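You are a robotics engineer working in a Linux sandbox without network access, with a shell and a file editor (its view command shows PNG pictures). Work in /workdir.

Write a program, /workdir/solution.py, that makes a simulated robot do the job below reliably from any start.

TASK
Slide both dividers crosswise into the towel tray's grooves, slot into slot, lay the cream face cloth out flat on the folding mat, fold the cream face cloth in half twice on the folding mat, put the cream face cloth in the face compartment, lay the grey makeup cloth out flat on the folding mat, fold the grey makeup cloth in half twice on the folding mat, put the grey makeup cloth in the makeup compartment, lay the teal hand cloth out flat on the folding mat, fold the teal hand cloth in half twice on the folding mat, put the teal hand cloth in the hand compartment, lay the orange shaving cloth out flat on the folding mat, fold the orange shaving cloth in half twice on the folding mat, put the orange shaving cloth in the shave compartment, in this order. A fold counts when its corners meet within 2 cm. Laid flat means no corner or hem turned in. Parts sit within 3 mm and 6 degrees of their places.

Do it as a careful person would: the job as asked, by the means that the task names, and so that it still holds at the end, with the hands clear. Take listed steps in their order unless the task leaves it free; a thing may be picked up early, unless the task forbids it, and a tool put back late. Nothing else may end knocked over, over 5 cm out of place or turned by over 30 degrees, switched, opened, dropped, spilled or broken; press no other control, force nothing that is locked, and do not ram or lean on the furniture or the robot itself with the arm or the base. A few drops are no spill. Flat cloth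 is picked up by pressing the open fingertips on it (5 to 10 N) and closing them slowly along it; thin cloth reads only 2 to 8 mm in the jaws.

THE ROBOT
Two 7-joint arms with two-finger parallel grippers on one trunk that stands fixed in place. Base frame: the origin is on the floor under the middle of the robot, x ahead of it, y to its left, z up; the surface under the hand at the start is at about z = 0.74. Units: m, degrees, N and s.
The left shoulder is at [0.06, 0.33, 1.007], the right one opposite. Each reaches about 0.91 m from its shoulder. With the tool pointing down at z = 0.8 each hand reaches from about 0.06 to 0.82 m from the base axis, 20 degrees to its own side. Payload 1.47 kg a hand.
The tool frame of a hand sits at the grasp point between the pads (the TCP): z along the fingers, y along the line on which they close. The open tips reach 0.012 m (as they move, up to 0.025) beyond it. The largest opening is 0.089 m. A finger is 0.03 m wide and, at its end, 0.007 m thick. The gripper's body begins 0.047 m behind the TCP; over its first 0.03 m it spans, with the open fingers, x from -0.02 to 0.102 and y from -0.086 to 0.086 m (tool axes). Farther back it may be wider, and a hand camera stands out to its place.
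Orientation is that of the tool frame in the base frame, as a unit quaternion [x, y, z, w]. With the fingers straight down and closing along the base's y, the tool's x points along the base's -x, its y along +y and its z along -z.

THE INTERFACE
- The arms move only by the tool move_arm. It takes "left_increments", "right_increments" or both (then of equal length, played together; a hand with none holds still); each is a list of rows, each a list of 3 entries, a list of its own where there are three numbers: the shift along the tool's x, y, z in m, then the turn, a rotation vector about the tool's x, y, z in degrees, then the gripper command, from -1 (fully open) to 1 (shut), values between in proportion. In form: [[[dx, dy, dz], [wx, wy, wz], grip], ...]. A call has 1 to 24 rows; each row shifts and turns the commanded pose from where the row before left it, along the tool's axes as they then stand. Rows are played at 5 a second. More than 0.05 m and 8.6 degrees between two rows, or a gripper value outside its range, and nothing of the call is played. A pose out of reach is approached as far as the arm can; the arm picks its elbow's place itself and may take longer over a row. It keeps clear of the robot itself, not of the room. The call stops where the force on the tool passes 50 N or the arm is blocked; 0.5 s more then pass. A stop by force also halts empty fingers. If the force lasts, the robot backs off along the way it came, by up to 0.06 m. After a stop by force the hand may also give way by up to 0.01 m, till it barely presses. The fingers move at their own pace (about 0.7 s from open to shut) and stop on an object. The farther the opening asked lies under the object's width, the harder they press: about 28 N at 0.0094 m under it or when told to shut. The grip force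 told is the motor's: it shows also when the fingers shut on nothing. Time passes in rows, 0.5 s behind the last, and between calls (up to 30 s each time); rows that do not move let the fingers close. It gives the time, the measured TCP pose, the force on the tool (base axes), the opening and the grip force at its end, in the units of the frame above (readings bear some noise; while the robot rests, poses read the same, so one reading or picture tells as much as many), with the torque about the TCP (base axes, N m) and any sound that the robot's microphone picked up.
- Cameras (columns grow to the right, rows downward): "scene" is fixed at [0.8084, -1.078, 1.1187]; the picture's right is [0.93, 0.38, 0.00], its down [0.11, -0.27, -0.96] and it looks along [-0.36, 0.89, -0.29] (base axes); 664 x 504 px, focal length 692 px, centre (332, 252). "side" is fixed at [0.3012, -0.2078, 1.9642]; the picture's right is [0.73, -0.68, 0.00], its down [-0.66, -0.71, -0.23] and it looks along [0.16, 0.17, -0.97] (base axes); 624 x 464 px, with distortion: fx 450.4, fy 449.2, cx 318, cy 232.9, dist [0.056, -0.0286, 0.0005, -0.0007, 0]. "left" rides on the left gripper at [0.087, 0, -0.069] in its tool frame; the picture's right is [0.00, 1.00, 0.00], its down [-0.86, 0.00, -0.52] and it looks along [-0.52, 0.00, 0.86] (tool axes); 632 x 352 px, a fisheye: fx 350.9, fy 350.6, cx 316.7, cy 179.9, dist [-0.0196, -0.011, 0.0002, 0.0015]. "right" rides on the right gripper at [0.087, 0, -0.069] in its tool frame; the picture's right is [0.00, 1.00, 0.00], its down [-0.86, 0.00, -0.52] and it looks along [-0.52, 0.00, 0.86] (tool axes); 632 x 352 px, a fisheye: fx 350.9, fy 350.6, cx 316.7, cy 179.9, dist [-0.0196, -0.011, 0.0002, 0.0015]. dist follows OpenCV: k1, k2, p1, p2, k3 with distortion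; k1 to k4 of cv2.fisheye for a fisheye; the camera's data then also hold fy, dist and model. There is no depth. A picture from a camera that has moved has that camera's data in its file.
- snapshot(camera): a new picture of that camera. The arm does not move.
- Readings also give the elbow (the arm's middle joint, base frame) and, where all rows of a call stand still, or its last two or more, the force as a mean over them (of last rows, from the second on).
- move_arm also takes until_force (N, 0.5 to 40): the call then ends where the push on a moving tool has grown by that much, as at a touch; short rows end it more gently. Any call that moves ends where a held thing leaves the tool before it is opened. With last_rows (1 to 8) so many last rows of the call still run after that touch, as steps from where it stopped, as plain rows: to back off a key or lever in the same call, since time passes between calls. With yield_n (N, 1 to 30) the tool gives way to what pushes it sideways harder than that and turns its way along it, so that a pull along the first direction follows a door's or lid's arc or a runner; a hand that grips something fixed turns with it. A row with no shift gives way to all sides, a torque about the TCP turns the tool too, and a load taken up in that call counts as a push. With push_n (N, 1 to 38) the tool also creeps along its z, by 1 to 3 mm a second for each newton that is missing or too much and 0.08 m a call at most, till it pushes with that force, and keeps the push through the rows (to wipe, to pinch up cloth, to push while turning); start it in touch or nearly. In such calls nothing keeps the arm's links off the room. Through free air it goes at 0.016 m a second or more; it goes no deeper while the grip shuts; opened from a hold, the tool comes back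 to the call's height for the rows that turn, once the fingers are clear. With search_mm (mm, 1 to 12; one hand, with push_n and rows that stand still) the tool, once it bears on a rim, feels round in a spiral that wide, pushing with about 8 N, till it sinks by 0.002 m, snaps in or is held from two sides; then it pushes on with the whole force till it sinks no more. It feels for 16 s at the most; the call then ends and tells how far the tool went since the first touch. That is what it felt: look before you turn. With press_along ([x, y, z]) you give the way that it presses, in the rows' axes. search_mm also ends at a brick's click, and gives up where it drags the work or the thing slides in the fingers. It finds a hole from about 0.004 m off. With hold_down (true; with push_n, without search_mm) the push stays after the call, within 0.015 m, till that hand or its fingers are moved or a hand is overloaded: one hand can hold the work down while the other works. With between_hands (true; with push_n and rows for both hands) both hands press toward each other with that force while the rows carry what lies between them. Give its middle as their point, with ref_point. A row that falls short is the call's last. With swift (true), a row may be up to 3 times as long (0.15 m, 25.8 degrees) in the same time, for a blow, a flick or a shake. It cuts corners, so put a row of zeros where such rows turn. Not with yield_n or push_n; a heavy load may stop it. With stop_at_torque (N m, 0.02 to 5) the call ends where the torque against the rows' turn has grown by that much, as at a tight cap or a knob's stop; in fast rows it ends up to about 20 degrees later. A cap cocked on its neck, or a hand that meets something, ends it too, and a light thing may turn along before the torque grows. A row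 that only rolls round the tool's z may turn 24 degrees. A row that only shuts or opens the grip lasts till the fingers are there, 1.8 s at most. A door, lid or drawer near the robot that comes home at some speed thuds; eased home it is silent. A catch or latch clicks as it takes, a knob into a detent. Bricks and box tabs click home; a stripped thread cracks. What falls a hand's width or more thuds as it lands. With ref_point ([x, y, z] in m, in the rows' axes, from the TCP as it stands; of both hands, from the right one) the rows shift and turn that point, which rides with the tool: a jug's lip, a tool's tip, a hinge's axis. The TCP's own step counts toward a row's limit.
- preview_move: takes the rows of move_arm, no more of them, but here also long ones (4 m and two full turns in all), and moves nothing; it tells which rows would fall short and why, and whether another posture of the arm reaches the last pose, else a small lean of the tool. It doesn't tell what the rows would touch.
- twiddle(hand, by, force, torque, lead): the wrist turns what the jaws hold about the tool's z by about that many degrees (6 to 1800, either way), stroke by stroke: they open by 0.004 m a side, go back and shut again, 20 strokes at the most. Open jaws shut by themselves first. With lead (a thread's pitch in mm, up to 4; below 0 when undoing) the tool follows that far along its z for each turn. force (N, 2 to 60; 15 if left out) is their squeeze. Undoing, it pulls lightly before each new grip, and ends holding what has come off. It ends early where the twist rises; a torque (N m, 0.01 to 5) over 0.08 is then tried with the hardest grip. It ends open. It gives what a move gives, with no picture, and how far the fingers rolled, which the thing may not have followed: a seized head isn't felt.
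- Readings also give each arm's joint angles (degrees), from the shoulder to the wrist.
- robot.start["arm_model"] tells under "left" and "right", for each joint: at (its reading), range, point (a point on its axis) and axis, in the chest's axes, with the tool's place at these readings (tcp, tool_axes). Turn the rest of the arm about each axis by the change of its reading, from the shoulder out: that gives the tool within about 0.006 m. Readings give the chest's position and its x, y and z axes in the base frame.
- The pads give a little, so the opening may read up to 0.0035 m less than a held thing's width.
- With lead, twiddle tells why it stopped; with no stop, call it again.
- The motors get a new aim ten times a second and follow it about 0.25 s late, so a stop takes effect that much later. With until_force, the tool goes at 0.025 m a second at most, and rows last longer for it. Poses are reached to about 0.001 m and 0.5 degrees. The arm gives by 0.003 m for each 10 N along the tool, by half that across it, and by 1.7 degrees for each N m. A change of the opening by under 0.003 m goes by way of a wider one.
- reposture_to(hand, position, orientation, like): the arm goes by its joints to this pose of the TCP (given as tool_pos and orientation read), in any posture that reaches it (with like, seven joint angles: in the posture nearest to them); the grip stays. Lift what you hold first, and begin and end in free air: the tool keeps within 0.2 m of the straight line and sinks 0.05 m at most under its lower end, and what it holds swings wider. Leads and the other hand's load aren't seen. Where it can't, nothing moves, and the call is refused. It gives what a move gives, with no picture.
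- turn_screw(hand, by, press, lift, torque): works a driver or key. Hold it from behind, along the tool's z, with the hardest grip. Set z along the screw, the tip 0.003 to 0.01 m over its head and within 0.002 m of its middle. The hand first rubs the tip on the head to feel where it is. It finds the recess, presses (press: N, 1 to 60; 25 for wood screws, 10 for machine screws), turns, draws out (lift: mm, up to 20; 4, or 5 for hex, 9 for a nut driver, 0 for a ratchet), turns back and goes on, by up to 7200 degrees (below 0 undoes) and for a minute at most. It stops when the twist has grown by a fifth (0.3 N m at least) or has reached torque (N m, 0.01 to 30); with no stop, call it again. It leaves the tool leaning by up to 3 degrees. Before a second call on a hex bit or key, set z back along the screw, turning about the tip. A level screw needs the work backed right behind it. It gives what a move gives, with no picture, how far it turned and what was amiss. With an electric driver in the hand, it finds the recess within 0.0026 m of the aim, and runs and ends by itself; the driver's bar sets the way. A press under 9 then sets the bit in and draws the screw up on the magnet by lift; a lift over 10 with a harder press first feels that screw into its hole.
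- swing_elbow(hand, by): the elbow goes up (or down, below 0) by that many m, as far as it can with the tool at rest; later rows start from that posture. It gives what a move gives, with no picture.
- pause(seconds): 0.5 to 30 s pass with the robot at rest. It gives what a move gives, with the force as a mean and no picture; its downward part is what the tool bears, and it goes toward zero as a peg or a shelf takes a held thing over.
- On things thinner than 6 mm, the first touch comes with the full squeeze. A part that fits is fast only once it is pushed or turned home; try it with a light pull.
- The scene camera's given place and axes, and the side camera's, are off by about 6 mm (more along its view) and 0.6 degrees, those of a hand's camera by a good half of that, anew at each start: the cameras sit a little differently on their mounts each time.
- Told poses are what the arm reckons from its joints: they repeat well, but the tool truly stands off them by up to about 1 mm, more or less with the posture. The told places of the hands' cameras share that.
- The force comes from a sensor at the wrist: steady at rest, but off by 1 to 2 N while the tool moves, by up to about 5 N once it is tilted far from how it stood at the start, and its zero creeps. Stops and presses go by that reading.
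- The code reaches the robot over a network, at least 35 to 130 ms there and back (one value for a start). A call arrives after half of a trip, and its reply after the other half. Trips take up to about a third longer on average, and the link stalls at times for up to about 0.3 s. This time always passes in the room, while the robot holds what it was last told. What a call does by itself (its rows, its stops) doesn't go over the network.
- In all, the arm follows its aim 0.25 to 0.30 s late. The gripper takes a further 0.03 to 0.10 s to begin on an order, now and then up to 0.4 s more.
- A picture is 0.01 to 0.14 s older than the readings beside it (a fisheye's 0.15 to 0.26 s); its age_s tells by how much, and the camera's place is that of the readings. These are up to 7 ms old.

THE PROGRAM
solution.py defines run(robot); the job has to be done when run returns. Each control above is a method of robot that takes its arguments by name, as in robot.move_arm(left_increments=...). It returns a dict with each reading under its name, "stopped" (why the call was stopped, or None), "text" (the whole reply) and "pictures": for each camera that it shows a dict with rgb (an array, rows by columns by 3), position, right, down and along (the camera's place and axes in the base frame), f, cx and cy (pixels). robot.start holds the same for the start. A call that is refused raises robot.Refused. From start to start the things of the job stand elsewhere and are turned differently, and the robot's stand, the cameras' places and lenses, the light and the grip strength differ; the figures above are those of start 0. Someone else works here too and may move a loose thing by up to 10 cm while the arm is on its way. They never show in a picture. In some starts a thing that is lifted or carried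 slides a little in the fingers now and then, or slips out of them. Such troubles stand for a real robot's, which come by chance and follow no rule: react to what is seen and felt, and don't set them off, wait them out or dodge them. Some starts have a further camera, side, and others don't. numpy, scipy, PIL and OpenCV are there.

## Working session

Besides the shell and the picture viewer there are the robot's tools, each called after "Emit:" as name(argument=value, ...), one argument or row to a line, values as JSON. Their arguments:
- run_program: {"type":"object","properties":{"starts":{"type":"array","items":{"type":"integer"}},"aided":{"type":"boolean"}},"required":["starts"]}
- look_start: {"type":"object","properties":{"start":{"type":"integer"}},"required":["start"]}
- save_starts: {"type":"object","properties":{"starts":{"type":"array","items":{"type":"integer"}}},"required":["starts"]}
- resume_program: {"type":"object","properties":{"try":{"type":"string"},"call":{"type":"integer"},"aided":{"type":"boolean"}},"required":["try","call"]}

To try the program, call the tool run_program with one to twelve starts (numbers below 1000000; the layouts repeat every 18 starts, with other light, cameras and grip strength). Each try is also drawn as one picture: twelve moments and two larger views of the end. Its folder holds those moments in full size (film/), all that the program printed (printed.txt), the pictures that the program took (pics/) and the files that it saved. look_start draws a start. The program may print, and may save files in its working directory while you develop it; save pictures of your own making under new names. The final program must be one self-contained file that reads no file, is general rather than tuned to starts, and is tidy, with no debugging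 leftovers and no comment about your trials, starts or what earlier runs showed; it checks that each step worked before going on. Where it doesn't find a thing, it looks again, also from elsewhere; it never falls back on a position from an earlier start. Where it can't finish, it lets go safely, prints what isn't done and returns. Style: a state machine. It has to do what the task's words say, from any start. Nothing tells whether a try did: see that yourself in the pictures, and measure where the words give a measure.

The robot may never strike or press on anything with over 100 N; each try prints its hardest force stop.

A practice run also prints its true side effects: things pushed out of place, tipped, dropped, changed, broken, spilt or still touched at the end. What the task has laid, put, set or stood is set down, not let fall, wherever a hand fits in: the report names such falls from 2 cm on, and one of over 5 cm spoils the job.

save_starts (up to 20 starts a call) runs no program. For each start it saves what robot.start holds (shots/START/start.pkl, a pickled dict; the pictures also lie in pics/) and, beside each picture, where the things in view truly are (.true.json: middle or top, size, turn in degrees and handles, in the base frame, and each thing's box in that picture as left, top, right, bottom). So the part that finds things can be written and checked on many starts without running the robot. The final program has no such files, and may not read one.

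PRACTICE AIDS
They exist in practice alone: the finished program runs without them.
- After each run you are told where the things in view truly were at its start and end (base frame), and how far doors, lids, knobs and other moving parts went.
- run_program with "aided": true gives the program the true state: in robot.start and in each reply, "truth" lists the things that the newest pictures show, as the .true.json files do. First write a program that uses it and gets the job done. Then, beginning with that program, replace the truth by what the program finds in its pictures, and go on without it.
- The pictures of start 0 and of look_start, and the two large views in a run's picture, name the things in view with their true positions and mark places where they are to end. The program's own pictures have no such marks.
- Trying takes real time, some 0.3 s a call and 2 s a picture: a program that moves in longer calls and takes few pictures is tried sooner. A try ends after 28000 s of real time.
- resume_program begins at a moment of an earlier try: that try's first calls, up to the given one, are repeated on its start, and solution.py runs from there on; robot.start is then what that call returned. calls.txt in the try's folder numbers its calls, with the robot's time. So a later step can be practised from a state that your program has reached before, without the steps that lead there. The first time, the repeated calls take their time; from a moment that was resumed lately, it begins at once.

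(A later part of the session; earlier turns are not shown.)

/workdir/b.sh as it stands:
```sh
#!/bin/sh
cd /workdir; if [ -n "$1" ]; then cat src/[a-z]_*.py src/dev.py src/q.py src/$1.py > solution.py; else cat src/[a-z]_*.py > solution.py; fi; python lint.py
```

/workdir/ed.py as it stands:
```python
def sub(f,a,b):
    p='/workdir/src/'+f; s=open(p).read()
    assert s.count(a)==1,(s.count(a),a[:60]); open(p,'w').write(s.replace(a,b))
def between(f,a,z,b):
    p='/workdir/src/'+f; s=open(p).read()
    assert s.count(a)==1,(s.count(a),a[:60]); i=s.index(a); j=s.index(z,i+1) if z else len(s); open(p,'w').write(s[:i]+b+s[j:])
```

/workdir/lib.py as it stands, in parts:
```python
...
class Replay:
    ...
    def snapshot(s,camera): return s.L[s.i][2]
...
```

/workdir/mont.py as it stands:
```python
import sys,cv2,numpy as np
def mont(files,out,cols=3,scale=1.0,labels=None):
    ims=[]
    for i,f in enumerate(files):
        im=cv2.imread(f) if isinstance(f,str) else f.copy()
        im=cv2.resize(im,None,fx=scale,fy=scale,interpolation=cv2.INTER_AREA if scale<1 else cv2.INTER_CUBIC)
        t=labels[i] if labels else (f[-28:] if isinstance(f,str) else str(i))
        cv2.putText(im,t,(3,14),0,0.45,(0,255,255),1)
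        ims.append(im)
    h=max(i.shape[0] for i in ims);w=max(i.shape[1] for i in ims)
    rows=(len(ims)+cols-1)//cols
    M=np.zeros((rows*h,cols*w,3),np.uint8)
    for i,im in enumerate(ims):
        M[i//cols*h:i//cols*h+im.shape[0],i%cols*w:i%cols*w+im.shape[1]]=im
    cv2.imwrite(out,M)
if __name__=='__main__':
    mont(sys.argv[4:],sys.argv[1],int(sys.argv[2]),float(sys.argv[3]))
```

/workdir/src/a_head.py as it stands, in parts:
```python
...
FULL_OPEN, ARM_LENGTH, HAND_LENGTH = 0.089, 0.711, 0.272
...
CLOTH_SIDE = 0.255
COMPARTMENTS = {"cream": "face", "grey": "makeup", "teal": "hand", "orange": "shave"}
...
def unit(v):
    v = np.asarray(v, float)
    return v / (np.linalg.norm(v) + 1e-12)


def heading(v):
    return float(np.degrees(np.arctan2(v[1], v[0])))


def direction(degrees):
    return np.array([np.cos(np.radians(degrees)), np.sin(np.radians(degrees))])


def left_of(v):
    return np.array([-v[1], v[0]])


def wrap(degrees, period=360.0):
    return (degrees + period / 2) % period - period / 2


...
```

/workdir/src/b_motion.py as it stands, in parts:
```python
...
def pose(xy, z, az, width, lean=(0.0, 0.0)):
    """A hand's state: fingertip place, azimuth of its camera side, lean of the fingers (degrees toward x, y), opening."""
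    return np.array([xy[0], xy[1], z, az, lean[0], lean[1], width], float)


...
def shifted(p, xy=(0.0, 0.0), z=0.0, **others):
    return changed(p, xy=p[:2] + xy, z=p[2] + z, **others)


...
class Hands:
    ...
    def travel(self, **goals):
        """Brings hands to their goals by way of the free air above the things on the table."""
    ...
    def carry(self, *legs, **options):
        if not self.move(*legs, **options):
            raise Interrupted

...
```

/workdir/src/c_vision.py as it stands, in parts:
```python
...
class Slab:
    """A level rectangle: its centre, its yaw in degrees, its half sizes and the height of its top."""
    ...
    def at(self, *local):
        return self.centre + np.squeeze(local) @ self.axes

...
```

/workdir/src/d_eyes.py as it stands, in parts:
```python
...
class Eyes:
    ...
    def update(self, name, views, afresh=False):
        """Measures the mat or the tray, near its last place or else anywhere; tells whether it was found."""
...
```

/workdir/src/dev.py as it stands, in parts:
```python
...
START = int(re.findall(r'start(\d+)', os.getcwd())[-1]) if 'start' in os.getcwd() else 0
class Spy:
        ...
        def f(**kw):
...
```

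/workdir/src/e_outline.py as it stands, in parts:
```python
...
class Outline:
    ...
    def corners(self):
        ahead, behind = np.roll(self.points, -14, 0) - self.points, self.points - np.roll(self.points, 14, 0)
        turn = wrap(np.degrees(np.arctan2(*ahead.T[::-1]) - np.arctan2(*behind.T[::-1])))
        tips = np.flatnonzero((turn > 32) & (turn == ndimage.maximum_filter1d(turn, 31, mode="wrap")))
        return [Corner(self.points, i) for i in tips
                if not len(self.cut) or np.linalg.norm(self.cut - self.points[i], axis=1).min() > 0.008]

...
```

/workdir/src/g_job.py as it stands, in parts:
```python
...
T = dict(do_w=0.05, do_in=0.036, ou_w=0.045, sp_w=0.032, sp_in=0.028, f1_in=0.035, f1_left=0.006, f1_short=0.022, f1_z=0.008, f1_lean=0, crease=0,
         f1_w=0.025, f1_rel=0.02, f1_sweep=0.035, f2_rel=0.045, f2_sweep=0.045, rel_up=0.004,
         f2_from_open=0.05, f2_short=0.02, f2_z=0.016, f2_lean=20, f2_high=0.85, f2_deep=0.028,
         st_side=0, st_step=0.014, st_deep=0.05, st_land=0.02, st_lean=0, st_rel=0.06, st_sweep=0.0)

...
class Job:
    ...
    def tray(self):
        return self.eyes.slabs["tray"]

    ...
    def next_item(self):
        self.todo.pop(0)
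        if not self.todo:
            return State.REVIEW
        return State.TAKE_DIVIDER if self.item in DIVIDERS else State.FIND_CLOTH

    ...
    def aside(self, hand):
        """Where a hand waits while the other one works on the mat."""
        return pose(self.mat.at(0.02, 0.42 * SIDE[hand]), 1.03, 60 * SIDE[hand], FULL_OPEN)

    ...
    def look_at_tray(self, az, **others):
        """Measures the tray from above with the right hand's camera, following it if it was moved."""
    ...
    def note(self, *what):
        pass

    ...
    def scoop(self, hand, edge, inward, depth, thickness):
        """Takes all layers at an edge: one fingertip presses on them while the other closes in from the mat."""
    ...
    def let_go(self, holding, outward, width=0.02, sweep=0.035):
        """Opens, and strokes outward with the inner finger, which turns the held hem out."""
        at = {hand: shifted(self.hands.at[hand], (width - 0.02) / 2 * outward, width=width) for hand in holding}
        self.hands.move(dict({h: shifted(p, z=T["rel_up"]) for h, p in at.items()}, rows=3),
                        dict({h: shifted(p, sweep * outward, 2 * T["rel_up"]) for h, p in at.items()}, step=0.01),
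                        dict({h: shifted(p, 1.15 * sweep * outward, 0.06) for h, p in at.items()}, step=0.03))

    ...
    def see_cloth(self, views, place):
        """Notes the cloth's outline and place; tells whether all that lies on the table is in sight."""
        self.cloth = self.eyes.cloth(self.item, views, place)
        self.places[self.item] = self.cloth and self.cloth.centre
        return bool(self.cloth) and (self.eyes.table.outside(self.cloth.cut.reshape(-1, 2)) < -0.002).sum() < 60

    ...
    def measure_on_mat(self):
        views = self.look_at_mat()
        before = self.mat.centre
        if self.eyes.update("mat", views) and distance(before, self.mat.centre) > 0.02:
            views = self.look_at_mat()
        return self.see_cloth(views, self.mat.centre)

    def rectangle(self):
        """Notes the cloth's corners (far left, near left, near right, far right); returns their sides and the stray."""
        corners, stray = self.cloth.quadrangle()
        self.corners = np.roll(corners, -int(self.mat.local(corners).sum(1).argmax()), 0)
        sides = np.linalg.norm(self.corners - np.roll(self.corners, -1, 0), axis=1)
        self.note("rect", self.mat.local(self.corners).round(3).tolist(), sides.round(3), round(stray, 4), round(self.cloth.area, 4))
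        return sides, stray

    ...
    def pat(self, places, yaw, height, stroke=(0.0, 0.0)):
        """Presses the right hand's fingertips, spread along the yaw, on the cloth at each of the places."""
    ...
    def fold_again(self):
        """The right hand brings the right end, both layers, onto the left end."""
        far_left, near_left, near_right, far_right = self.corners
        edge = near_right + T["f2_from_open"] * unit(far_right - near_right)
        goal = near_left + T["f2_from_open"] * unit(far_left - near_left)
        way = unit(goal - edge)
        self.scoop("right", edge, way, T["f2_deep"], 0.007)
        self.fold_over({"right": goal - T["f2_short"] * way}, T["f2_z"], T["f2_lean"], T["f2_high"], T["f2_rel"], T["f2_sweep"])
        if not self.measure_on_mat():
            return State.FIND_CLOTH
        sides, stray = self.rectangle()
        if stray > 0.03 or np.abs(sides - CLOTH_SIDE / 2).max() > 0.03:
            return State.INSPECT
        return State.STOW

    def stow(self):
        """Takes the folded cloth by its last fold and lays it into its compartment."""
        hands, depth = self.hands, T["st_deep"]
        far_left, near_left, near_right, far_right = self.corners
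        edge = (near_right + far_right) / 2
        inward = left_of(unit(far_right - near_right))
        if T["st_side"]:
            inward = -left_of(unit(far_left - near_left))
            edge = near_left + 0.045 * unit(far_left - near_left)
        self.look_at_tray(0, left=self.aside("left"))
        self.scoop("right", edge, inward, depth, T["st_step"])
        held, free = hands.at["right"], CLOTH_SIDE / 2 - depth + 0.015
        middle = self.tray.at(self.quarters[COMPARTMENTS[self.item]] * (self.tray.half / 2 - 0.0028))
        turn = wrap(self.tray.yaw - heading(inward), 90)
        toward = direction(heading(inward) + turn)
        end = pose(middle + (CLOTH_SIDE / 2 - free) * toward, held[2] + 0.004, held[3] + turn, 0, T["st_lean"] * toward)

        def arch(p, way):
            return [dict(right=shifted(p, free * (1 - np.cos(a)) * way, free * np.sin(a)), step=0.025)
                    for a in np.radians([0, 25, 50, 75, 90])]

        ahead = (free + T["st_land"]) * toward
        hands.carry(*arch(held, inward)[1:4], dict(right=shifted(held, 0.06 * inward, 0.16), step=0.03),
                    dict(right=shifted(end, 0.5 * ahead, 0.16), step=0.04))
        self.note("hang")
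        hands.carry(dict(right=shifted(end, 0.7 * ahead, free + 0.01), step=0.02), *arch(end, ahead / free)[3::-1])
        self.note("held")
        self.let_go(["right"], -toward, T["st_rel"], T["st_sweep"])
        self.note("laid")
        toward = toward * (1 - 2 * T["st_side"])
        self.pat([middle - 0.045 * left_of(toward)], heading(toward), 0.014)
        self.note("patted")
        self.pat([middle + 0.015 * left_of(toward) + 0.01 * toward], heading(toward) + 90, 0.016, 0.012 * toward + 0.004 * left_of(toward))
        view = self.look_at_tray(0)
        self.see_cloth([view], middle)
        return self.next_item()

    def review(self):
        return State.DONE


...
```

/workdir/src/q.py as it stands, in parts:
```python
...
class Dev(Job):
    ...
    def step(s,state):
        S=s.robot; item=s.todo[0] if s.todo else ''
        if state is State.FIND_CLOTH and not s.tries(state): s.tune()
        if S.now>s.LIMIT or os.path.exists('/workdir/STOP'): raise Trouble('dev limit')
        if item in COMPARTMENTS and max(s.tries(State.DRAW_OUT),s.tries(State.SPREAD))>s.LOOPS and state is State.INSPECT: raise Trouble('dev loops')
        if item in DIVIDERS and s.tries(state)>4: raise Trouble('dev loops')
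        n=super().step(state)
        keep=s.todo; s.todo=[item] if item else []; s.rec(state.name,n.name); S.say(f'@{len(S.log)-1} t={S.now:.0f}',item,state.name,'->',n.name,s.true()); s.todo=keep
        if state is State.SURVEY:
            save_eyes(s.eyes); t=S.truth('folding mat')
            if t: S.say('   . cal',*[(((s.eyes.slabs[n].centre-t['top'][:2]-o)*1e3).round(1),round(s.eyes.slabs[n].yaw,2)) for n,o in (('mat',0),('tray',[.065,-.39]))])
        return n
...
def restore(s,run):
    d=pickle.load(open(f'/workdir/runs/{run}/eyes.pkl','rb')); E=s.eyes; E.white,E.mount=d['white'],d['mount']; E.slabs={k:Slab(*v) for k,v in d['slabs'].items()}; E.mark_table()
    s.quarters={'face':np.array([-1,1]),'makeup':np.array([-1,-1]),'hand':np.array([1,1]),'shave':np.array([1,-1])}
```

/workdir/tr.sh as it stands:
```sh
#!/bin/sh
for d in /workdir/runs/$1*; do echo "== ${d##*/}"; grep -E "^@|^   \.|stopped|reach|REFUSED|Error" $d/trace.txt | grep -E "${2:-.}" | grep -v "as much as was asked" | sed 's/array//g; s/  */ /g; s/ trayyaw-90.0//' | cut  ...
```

```bash
cd /workdir && cat pics.py; python - <<'EOF'
import cv2,numpy as np
d='runs/021_start3010/pics/'
ims=[cv2.resize(cv2.imread(d+n),(632,352)) for n in ['136_right.png','142_right.png','144_scene.png','146_right.png','154_right.png','156_right.png']]
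cv2.imwrite('v/a.png',np.vstack([np.hstack(ims[i:i+2]) for i in (0,2,4)]))
EOF
```

```text
import sys,pickle,cv2
from mont import mont
# pics.py run cols scale [indices]
L=pickle.load(open(f'runs/{sys.argv[1]}/log.pkl','rb'))
sel=set()
for a in sys.argv[4:]:
    if '-' in a: x,y=a.split('-'); sel|=set(range(int(x),int(y)+1))
    else: sel.add(int(a))
ims=[];lab=[]
for i,(n,kw,r) in enumerate(L):
    if n=='snapshot' and (not sel or i in sel):
        for c,p in r['pictures'].items(): ims.append(p['rgb'][:352,:632,::-1]);lab.append(f'{i} {c}')
mont(ims,'v/a.png',int(sys.argv[2]),float(sys.argv[3]),lab)
```

View /workdir/v/a.png

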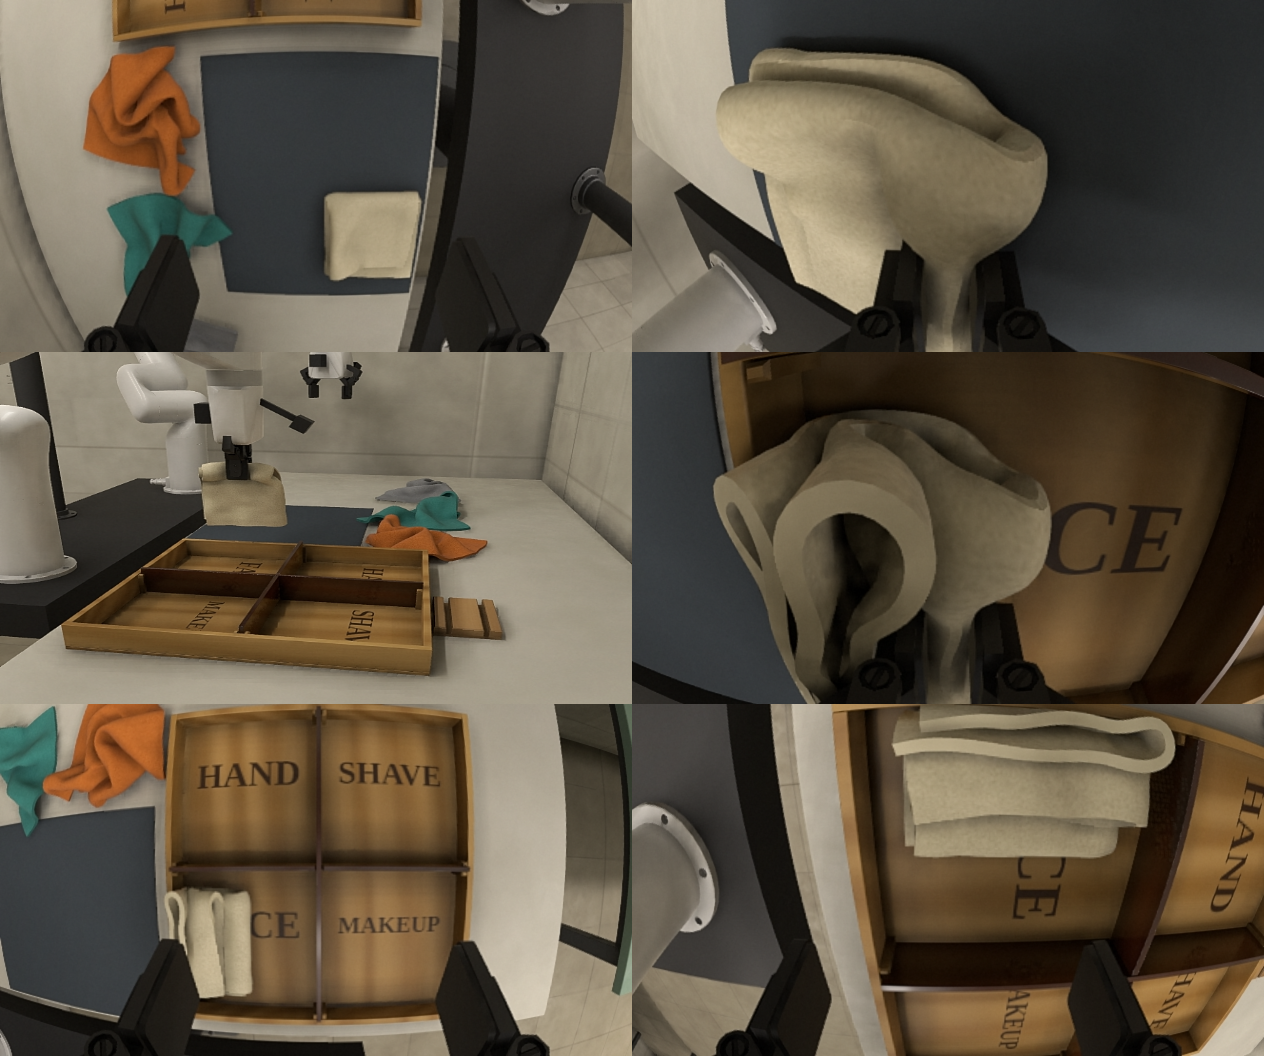

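```bash
cd /workdir && python - <<'EOF'
from ed import *
sub('g_job.py','end = pose(middle + (CLOTH_SIDE / 2 - free) * toward','end = pose(middle + (CLOTH_SIDE / 4 - free) * toward')
EOF
cat > last.py <<'EOF'
import sys,glob,cv2,numpy as np
# last.py RUNDIR n [cols] [scale]: the last n pictures
fs=sorted(glob.glob(f'/workdir/runs/{sys.argv[1]}*/pics/*.png'),key=lambda f:int(f.split('/')[-1].split('_')[0]))[-int(sys.argv[2]):]
c=int(sys.argv[3]) if len(sys.argv)>3 else 2; s=float(sys.argv[4]) if len(sys.argv)>4 else .7
ims=[cv2.resize(cv2.imread(f),(int(632*s),int(352*s)),interpolation=cv2.INTER_AREA) for f in fs]
ims+=[0*ims[0]]*(-len(ims)%c)
cv2.imwrite('/workdir/v/a.png',np.vstack([np.hstack(ims[i:i+c]) for i in range(0,len(ims),c)]))
EOF
./b.sh x2
```

```text
built ok 1421 lines
```

Emit:
resume_program(
  try="018_start3010",
  call=105,
  aided=true,
)

```text
start 3010: the program ran to its end; ended at 233 s after 21 calls; force stops 0; side effects: none; picture: runs/022_start3010/film.png
truly, at the start (base frame, m): short tray divider middle [0.645, -0.42, 0.766], turned -90.0 degrees; long tray divider middle [0.685, -0.42, 0.766], turned -90.0 degrees; cream face cloth middle [0.323, 0.295, 0.76], its own corners [[0.255, 0.229, 0.743], [0.34, 0.251, 0.743], [0.408, 0.245, 0.746], [0.283, 0.416, 0.748]], 37% lying open; folding mat top [0.365, 0.0, 0.743], turned -90.0 degrees; face compartment top [0.339, -0.305, 0.745], turned -90.0 degrees; grey makeup cloth middle [0.625, 0.327, 0.76], its own corners [[0.678, 0.252, 0.743], [0.662, 0.342, 0.743], [0.661, 0.418, 0.743], [0.51, 0.281, 0.748]], 36% lying open; makeup compartment top [0.339, -0.476, 0.745], turned -90.0 degrees; teal hand cloth middle [0.622, 0.113, 0.758], its own corners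 [[0.626, 0.202, 0.749], [0.677, 0.11, 0.743], [0.49, 0.065, 0.746], [0.702, 0.032, 0.745]], 37% lying open; hand compartment top [0.52, -0.305, 0.745], turned -90.0 degrees; orange shaving cloth middle [0.596, -0.111, 0.759], its own corners [[0.535, -0.031, 0.743], [0.551, -0.126, 0.743], [0.55, -0.201, 0.745], [0.722, -0.068, 0.749]], 39% lying open; shave compartment top [0.52, -0.476, 0.745], turned -90.0 degrees; bamboo towel tray middle [0.43, -0.39, 0.76], turned -90.0 degrees
truly, at the end (base frame, m): short tray divider middle [0.437, -0.405, 0.767], turned -89.0 degrees; long tray divider middle [0.437, -0.404, 0.767], turned 1.0 degrees; cream face cloth middle [0.344, -0.311, 0.759], its own corners [[0.283, -0.265, 0.766], [0.28, -0.242, 0.76], [0.273, -0.253, 0.752], [0.284, -0.266, 0.748]], 26% lying open; folding mat top [0.365, 0.0, 0.743], turned -90.0 degrees; face compartment top [0.344, -0.321, 0.745], turned -89.0 degrees; grey makeup cloth middle [0.625, 0.327, 0.76], its own corners [[0.678, 0.252, 0.743], [0.662, 0.342, 0.743], [0.661, 0.418, 0.743], [0.51, 0.281, 0.748]], 36% lying open; makeup compartment top [0.348, -0.492, 0.745], turned -89.0 degrees; teal hand cloth middle [0.622, 0.113, 0.758], its own corners [[0.626, 0.202, 0.749], [0.677, 0.11, 0.743], [0.49, 0.065, 0.746], [0.702, 0.032, 0.745]], 37% lying open; hand compartment top [0.525, -0.317, 0.745], turned -89.0 degrees; orange shaving cloth middle [0.596, -0.111, 0.759], its own corners [[0.535, -0.031, 0.743], [0.551, -0.126, 0.743], [0.55, -0.201, 0.745], [0.722, -0.068, 0.749]], 39% lying open; shave compartment top [0.529, -0.488, 0.745], turned -89.0 degrees; bamboo towel tray middle [0.437, -0.404, 0.76], turned -89.0 degrees
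wall 81 began 17:56:22
```

```bash
cd /workdir && ./tr.sh 022; python last.py 022 4
```

```text
== 022_start3010
 . rect [[-0.013, 0.123], [-0.144, 0.132], [-0.141, -0.001], [-0.01, 0.002]] [0.131 0.133 0.132 0.121] 0.0069 0.0169 | 
 . begin | [[-124,113,21],[-138,133,20],[-141,123,11],[-130,129,3]] open0.26 top45 d[14,15,19,22,24,25]
 . scoop 0.0145 | [[-124,110,21],[-137,133,18],[-141,123,10],[-130,129,3]] open0.23 top42 d[13,14,17,24,27,27]
 . hang | [[-71,-259,110],[-76,-259,81],[-80,-271,82],[-71,-285,73]] open0.11 top204 d[13,19,28,29,32,45]
 . held | [[-70,-277,24],[-75,-251,15],[-84,-264,9],[-74,-278,5]] open0.21 top49 d[17,18,19,24,28,29]
 . laid | [[-77,-275,23],[-80,-251,16],[-88,-263,9],[-78,-277,5]] open0.25 top43 d[16,18,18,21,25,28]
 . patted | [[-77,-277,23],[-81,-253,16],[-88,-264,9],[-78,-278,5]] open0.26 top35 d[15,18,18,22,25,27]
 . end | [[-82,-265,23],[-85,-242,17],[-92,-253,9],[-81,-266,5]] open0.26 top36 d[15,17,18,21,24,27]
```

View /workdir/v/a.png

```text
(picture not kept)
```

```bash
cd /workdir && cat > src/x2.py <<'EOF'
class Exp(Dev):
    def run(s):
        restore(s,'018_start3010'); s.todo=['cream']; H=s.hands
        T.update(st_side=1,st_deep=.04,st_step=.012,st_rel=.045)
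        s.measure_on_mat(); s.rectangle(); s.note('begin')
        s.todo=['cream','grey']
        s.stow(); s.todo=['cream']; s.note('end')
        H.travel(right=pose(s.tray.at(-.13,.085),.86,90,FULL_OPEN)); s.robot.snapshot(camera='right')
EOF
./b.sh x2
```

```text
built ok 1422 lines
```

Emit:
resume_program(
  try="018_start3010",
  call=105,
  aided=true,
)

```text
start 3010: the program ran to its end; ended at 235 s after 21 calls; force stops 0; side effects: none; picture: runs/023_start3010/film.png
truly, at the start (base frame, m): short tray divider middle [0.645, -0.42, 0.766], turned -90.0 degrees; long tray divider middle [0.685, -0.42, 0.766], turned -90.0 degrees; cream face cloth middle [0.323, 0.295, 0.76], its own corners [[0.255, 0.229, 0.743], [0.34, 0.251, 0.743], [0.408, 0.245, 0.746], [0.283, 0.416, 0.748]], 37% lying open; folding mat top [0.365, 0.0, 0.743], turned -90.0 degrees; face compartment top [0.339, -0.305, 0.745], turned -90.0 degrees; grey makeup cloth middle [0.625, 0.327, 0.76], its own corners [[0.678, 0.252, 0.743], [0.662, 0.342, 0.743], [0.661, 0.418, 0.743], [0.51, 0.281, 0.748]], 36% lying open; makeup compartment top [0.339, -0.476, 0.745], turned -90.0 degrees; teal hand cloth middle [0.622, 0.113, 0.758], its own corners [[0.626, 0.202, 0.749], [0.677, 0.11, 0.743], [0.49, 0.065, 0.746], [0.702, 0.032, 0.745]], 37% lying open; hand compartment top [0.52, -0.305, 0.745], turned -90.0 degrees; orange shaving cloth middle [0.596, -0.111, 0.759], its own corners [[0.535, -0.031, 0.743], [0.551, -0.126, 0.743], [0.55, -0.201, 0.745], [0.722, -0.068, 0.749]], 39% lying open; shave compartment top [0.52, -0.476, 0.745], turned -90.0 degrees; bamboo towel tray middle [0.43, -0.39, 0.76], turned -90.0 degrees
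truly, at the end (base frame, m): short tray divider middle [0.436, -0.388, 0.767], turned -90.0 degrees; long tray divider middle [0.437, -0.387, 0.767], turned 0.0 degrees; cream face cloth middle [0.365, -0.285, 0.758], its own corners [[0.309, -0.238, 0.766], [0.303, -0.221, 0.76], [0.298, -0.222, 0.751], [0.315, -0.228, 0.748]], 26% lying open; folding mat top [0.365, 0.0, 0.743], turned -90.0 degrees; face compartment top [0.346, -0.302, 0.745], turned -90.0 degrees; grey makeup cloth middle [0.625, 0.327, 0.76], its own corners [[0.678, 0.252, 0.743], [0.662, 0.342, 0.743], [0.661, 0.418, 0.743], [0.51, 0.281, 0.748]], 36% lying open; makeup compartment top [0.345, -0.473, 0.745], turned -90.0 degrees; teal hand cloth middle [0.622, 0.113, 0.758], its own corners [[0.626, 0.202, 0.749], [0.677, 0.11, 0.743], [0.49, 0.065, 0.746], [0.702, 0.032, 0.745]], 37% lying open; hand compartment top [0.527, -0.303, 0.745], turned -90.0 degrees; orange shaving cloth middle [0.596, -0.111, 0.759], its own corners [[0.535, -0.031, 0.743], [0.551, -0.126, 0.743], [0.55, -0.201, 0.745], [0.722, -0.068, 0.749]], 39% lying open; shave compartment top [0.526, -0.474, 0.745], turned -90.0 degrees; bamboo towel tray middle [0.436, -0.388, 0.76], turned -90.0 degrees
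wall 75 began 18:02:21
```

```bash
cd /workdir && ./tr.sh 023; python last.py 023 6
```

```text
== 023_start3010
 . rect [[-0.013, 0.123], [-0.144, 0.132], [-0.141, -0.001], [-0.01, 0.002]] [0.131 0.133 0.132 0.121] 0.0069 0.0169 | 
 . begin | [[-124,113,21],[-138,133,20],[-141,123,11],[-130,129,3]] open0.26 top45 d[14,15,19,22,24,25]
 . scoop 0.0105 | [[-123,104,26],[-135,117,38],[-137,117,24],[-126,111,9]] open0.24 top45 d[14,19,19,20,21,31]
 . hang | [[-40,-334,184],[-55,-331,199],[-57,-325,186],[-44,-321,166]] open0.12 top200 d[14,19,21,23,24,36]
 . held | [[-40,-272,30],[-55,-270,45],[-56,-262,32],[-43,-257,17]] open0.22 top56 d[15,19,20,20,21,33]
 . laid | [[-48,-251,23],[-55,-229,17],[-59,-232,9],[-42,-239,5]] open0.25 top51 d[9,19,20,22,24,26]
 . patted | [[-51,-251,23],[-57,-229,17],[-62,-232,9],[-45,-239,5]] open0.26 top48 d[10,19,20,22,24,26]
 . end | [[-56,-238,23],[-62,-221,17],[-67,-222,8],[-50,-228,5]] open0.26 top46 d[10,18,18,19,21,25]
```

View /workdir/v/a.png

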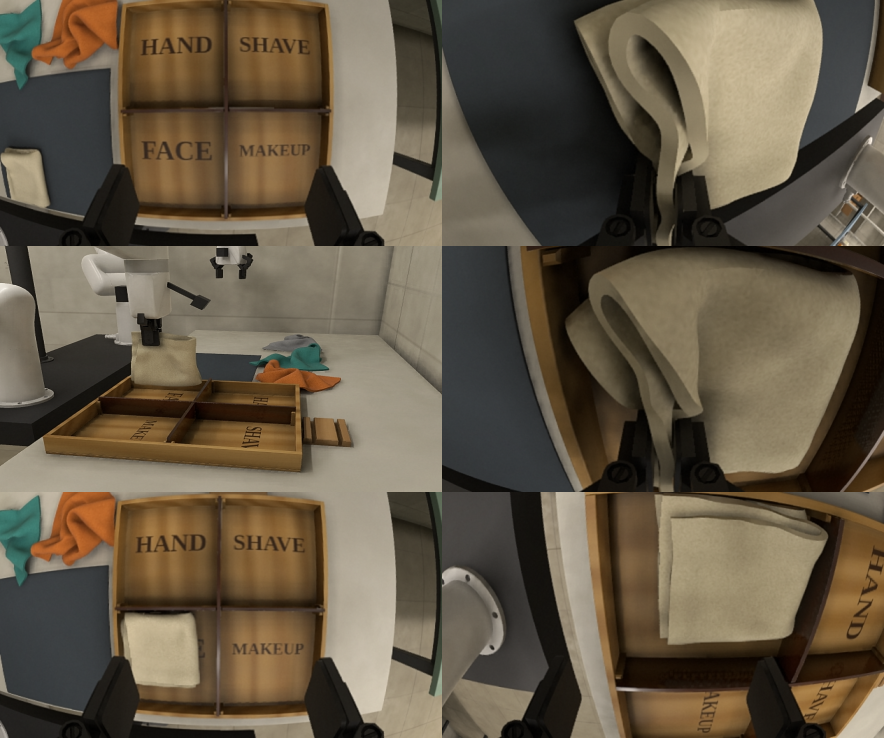

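```bash
cd /workdir
python st.py 020 scoop held+ FOLD_AGAIN; python st.py 018 scoop held+ FOLD_AGAIN 2>&1 | tail -3
```

```text
{'sp_in': [0.022, 0.04], 'f1_in': [0.025, 0.045], 'f1_left': [0.002, 0.01], 'crease': [0, 1], 'f2_from_open': [0.035, 0.06], 'f2_lean': [0, 25], 'f2_deep': [0.022, 0.03], 'st_deep': [0.022, 0.03], 'st_over': [0.01, 0.05]}
3100 cr 110100101 1:(0,0,8)(-1,2,6) s:(0,0)(0,-245)(6,-246)=246/246h26 h:(0,1)(2,-24)(9,-39)=41/48h54 F:(1,6)(-3,72)(-11,59)=72/72h27 INSPECT
3100 cr 110100101 1:(4,4,3)(-7,10,8) s:(4,4)(9,-241)(20,-243)=248/248h23 h:(5,7)(4,-18)(16,-36)=44/47h60 F:(7,10)(-4,73)(-9,63)=73/73h28 INSPECT
3102 cr 001100010 1:(10,9,12)(1,14,9) s:(11,9)(-14,-241)(-7,-251)=261/261h19 h:(11,10)(1,-10)(12,-28)=38/38h48 F:(11,11)(2,5)(6,-3)=16/33h40 
3103 cr 100011011 1:(3,0,13)(0,2,14) s:(3,-1)(5,-254)(4,-256)=256/256h25 h:(3,1)(7,-13)(6,-28)=29/42h49 F:(2,1)(-1,-6)(3,-24)=25/33h46 
3104 cr 110100011 1:(21,-1,6)(9,2,14) s:(21,-1)(20,-249)(11,-251)=251/251h17 h:(21,0)(8,-23)(0,-29)=36/36h51 F:(21,0)(6,-12)(-1,-27)=35/36h53 
    tr=trials(sys.argv[1]); keys=[k for k in tr[0]['T'] if len({t['T'][k] for t in tr})>1]; vals={k:sorted({t['T'][k] for t in tr}) for k in keys}; print(vals)
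                                             ~~^^^
IndexError: list index out of range
```

```bash
cd /workdir && python - <<'EOF'
from ed import *
between('g_job.py','    def stow(self):','    def review(self):','''    def stow(self):
        """Takes the folded cloth by all its layers and lays it into its compartment."""
        hands = self.hands
        far_left, near_left, near_right, far_right = self.corners
        ahead = unit(far_left + far_right - near_left - near_right)
        left = left_of(ahead)
        edge, inward, depth = (((near_right + far_right) / 2, left, 0.05), (near_left + 0.03 * ahead, -left, 0.042),
                               (near_left - 0.035 * left, ahead, 0.04), (near_left, unit(ahead - left), 0.055),
                               ((far_left + far_right) / 2, -ahead, 0.045), (far_right, unit(left - ahead), 0.065))[T["st_side"]]
        self.look_at_tray(0, left=self.aside("left"))
        self.scoop("right", edge, inward, depth, T["st_step"])
        held = hands.at["right"]
        free = ((self.corners - held[:2]) @ inward).max()
        middle = self.tray.at(self.quarters[COMPARTMENTS[self.item]] * (self.tray.half / 2 - 0.0028))
        turn = wrap(self.tray.yaw - heading(ahead), 90)
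        toward = direction(heading(inward) + turn)
        place = Slab(middle + 0.008 * toward, turn, (0, 0), 0).at(held[:2] - self.corners.mean(0))
        end = pose(place, held[2] + 0.004, held[3] + turn, 0, T["st_lean"] * toward)
        far = (free + T["st_land"]) * toward
        hands.carry(dict(right=shifted(held, 0.15 * free * inward, 0.4 * free), step=0.02),
                    dict(right=shifted(held, 0.7 * free * inward, free), step=0.025),
                    dict(right=shifted(held, 0.7 * free * inward, free + 0.07), step=0.03),
                    dict(right=shifted(end, 0.55 * far, free + 0.07), step=0.04))
        self.note("hang")
        hands.carry(*[dict(right=shifted(end, share * far, z), step=0.02)
                      for share, z in ((0.55, free + 0.012), (1, free), (1, free - 0.01), (0.2, 0.35 * free), (0, 0))])
        self.note("held")
        self.let_go(["right"], -toward, min(depth + 0.003, 0.048), T["st_sweep"])
        self.note("laid")
        view = self.look_at_tray(0)
        self.see_cloth([view], middle)
        return self.next_item()

''')
sub('g_job.py','st_side=0, st_step=0.014, st_deep=0.05, st_land=0.02, st_lean=0, st_rel=0.06, st_sweep=0.0)','f2_stroke=0, st_side=0, st_step=0.012, st_land=0.018, st_lean=0, st_sweep=0.0)')
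sub('g_job.py','''T["f2_rel"], T["f2_sweep"])
''','''T["f2_rel"], T["f2_sweep"])
        self.note("f2")
        if T["f2_stroke"]:
            self.pat([near_left + 0.04 * unit(far_left - near_left) - 0.075 * way], heading(way) + 90, 0.014, T["f2_stroke"] * way)
''')
EOF
grep -n "def review" -A3 src/g_job.py
cat > src/x3.py <<'EOF'
VAR=dict(f1_left=(0.003,.009),f2_from_open=(.035,.06),f2_lean=(0,25),f2_stroke=(0,.015),st_side=(0,1,2,3,4,5),st_lean=(0,20))
class Exp(Dev):
    LIMIT=900
    def tune(s):
        k=(START%6)*4+list(COMPARTMENTS).index(s.item); r=np.random.default_rng(5)
        for n,v in VAR.items(): T[n]=v[r.permutation(24)[k]%len(v)]
EOF
sed -i "s/if t: S.say('   . cal'/if t and len(s.eyes.slabs)>1: S.say('   . cal'/" src/q.py; ./b.sh x3
```

```text
621:    def review(self):
622-        return State.DONE
623-
624-
built ok 1419 lines
```

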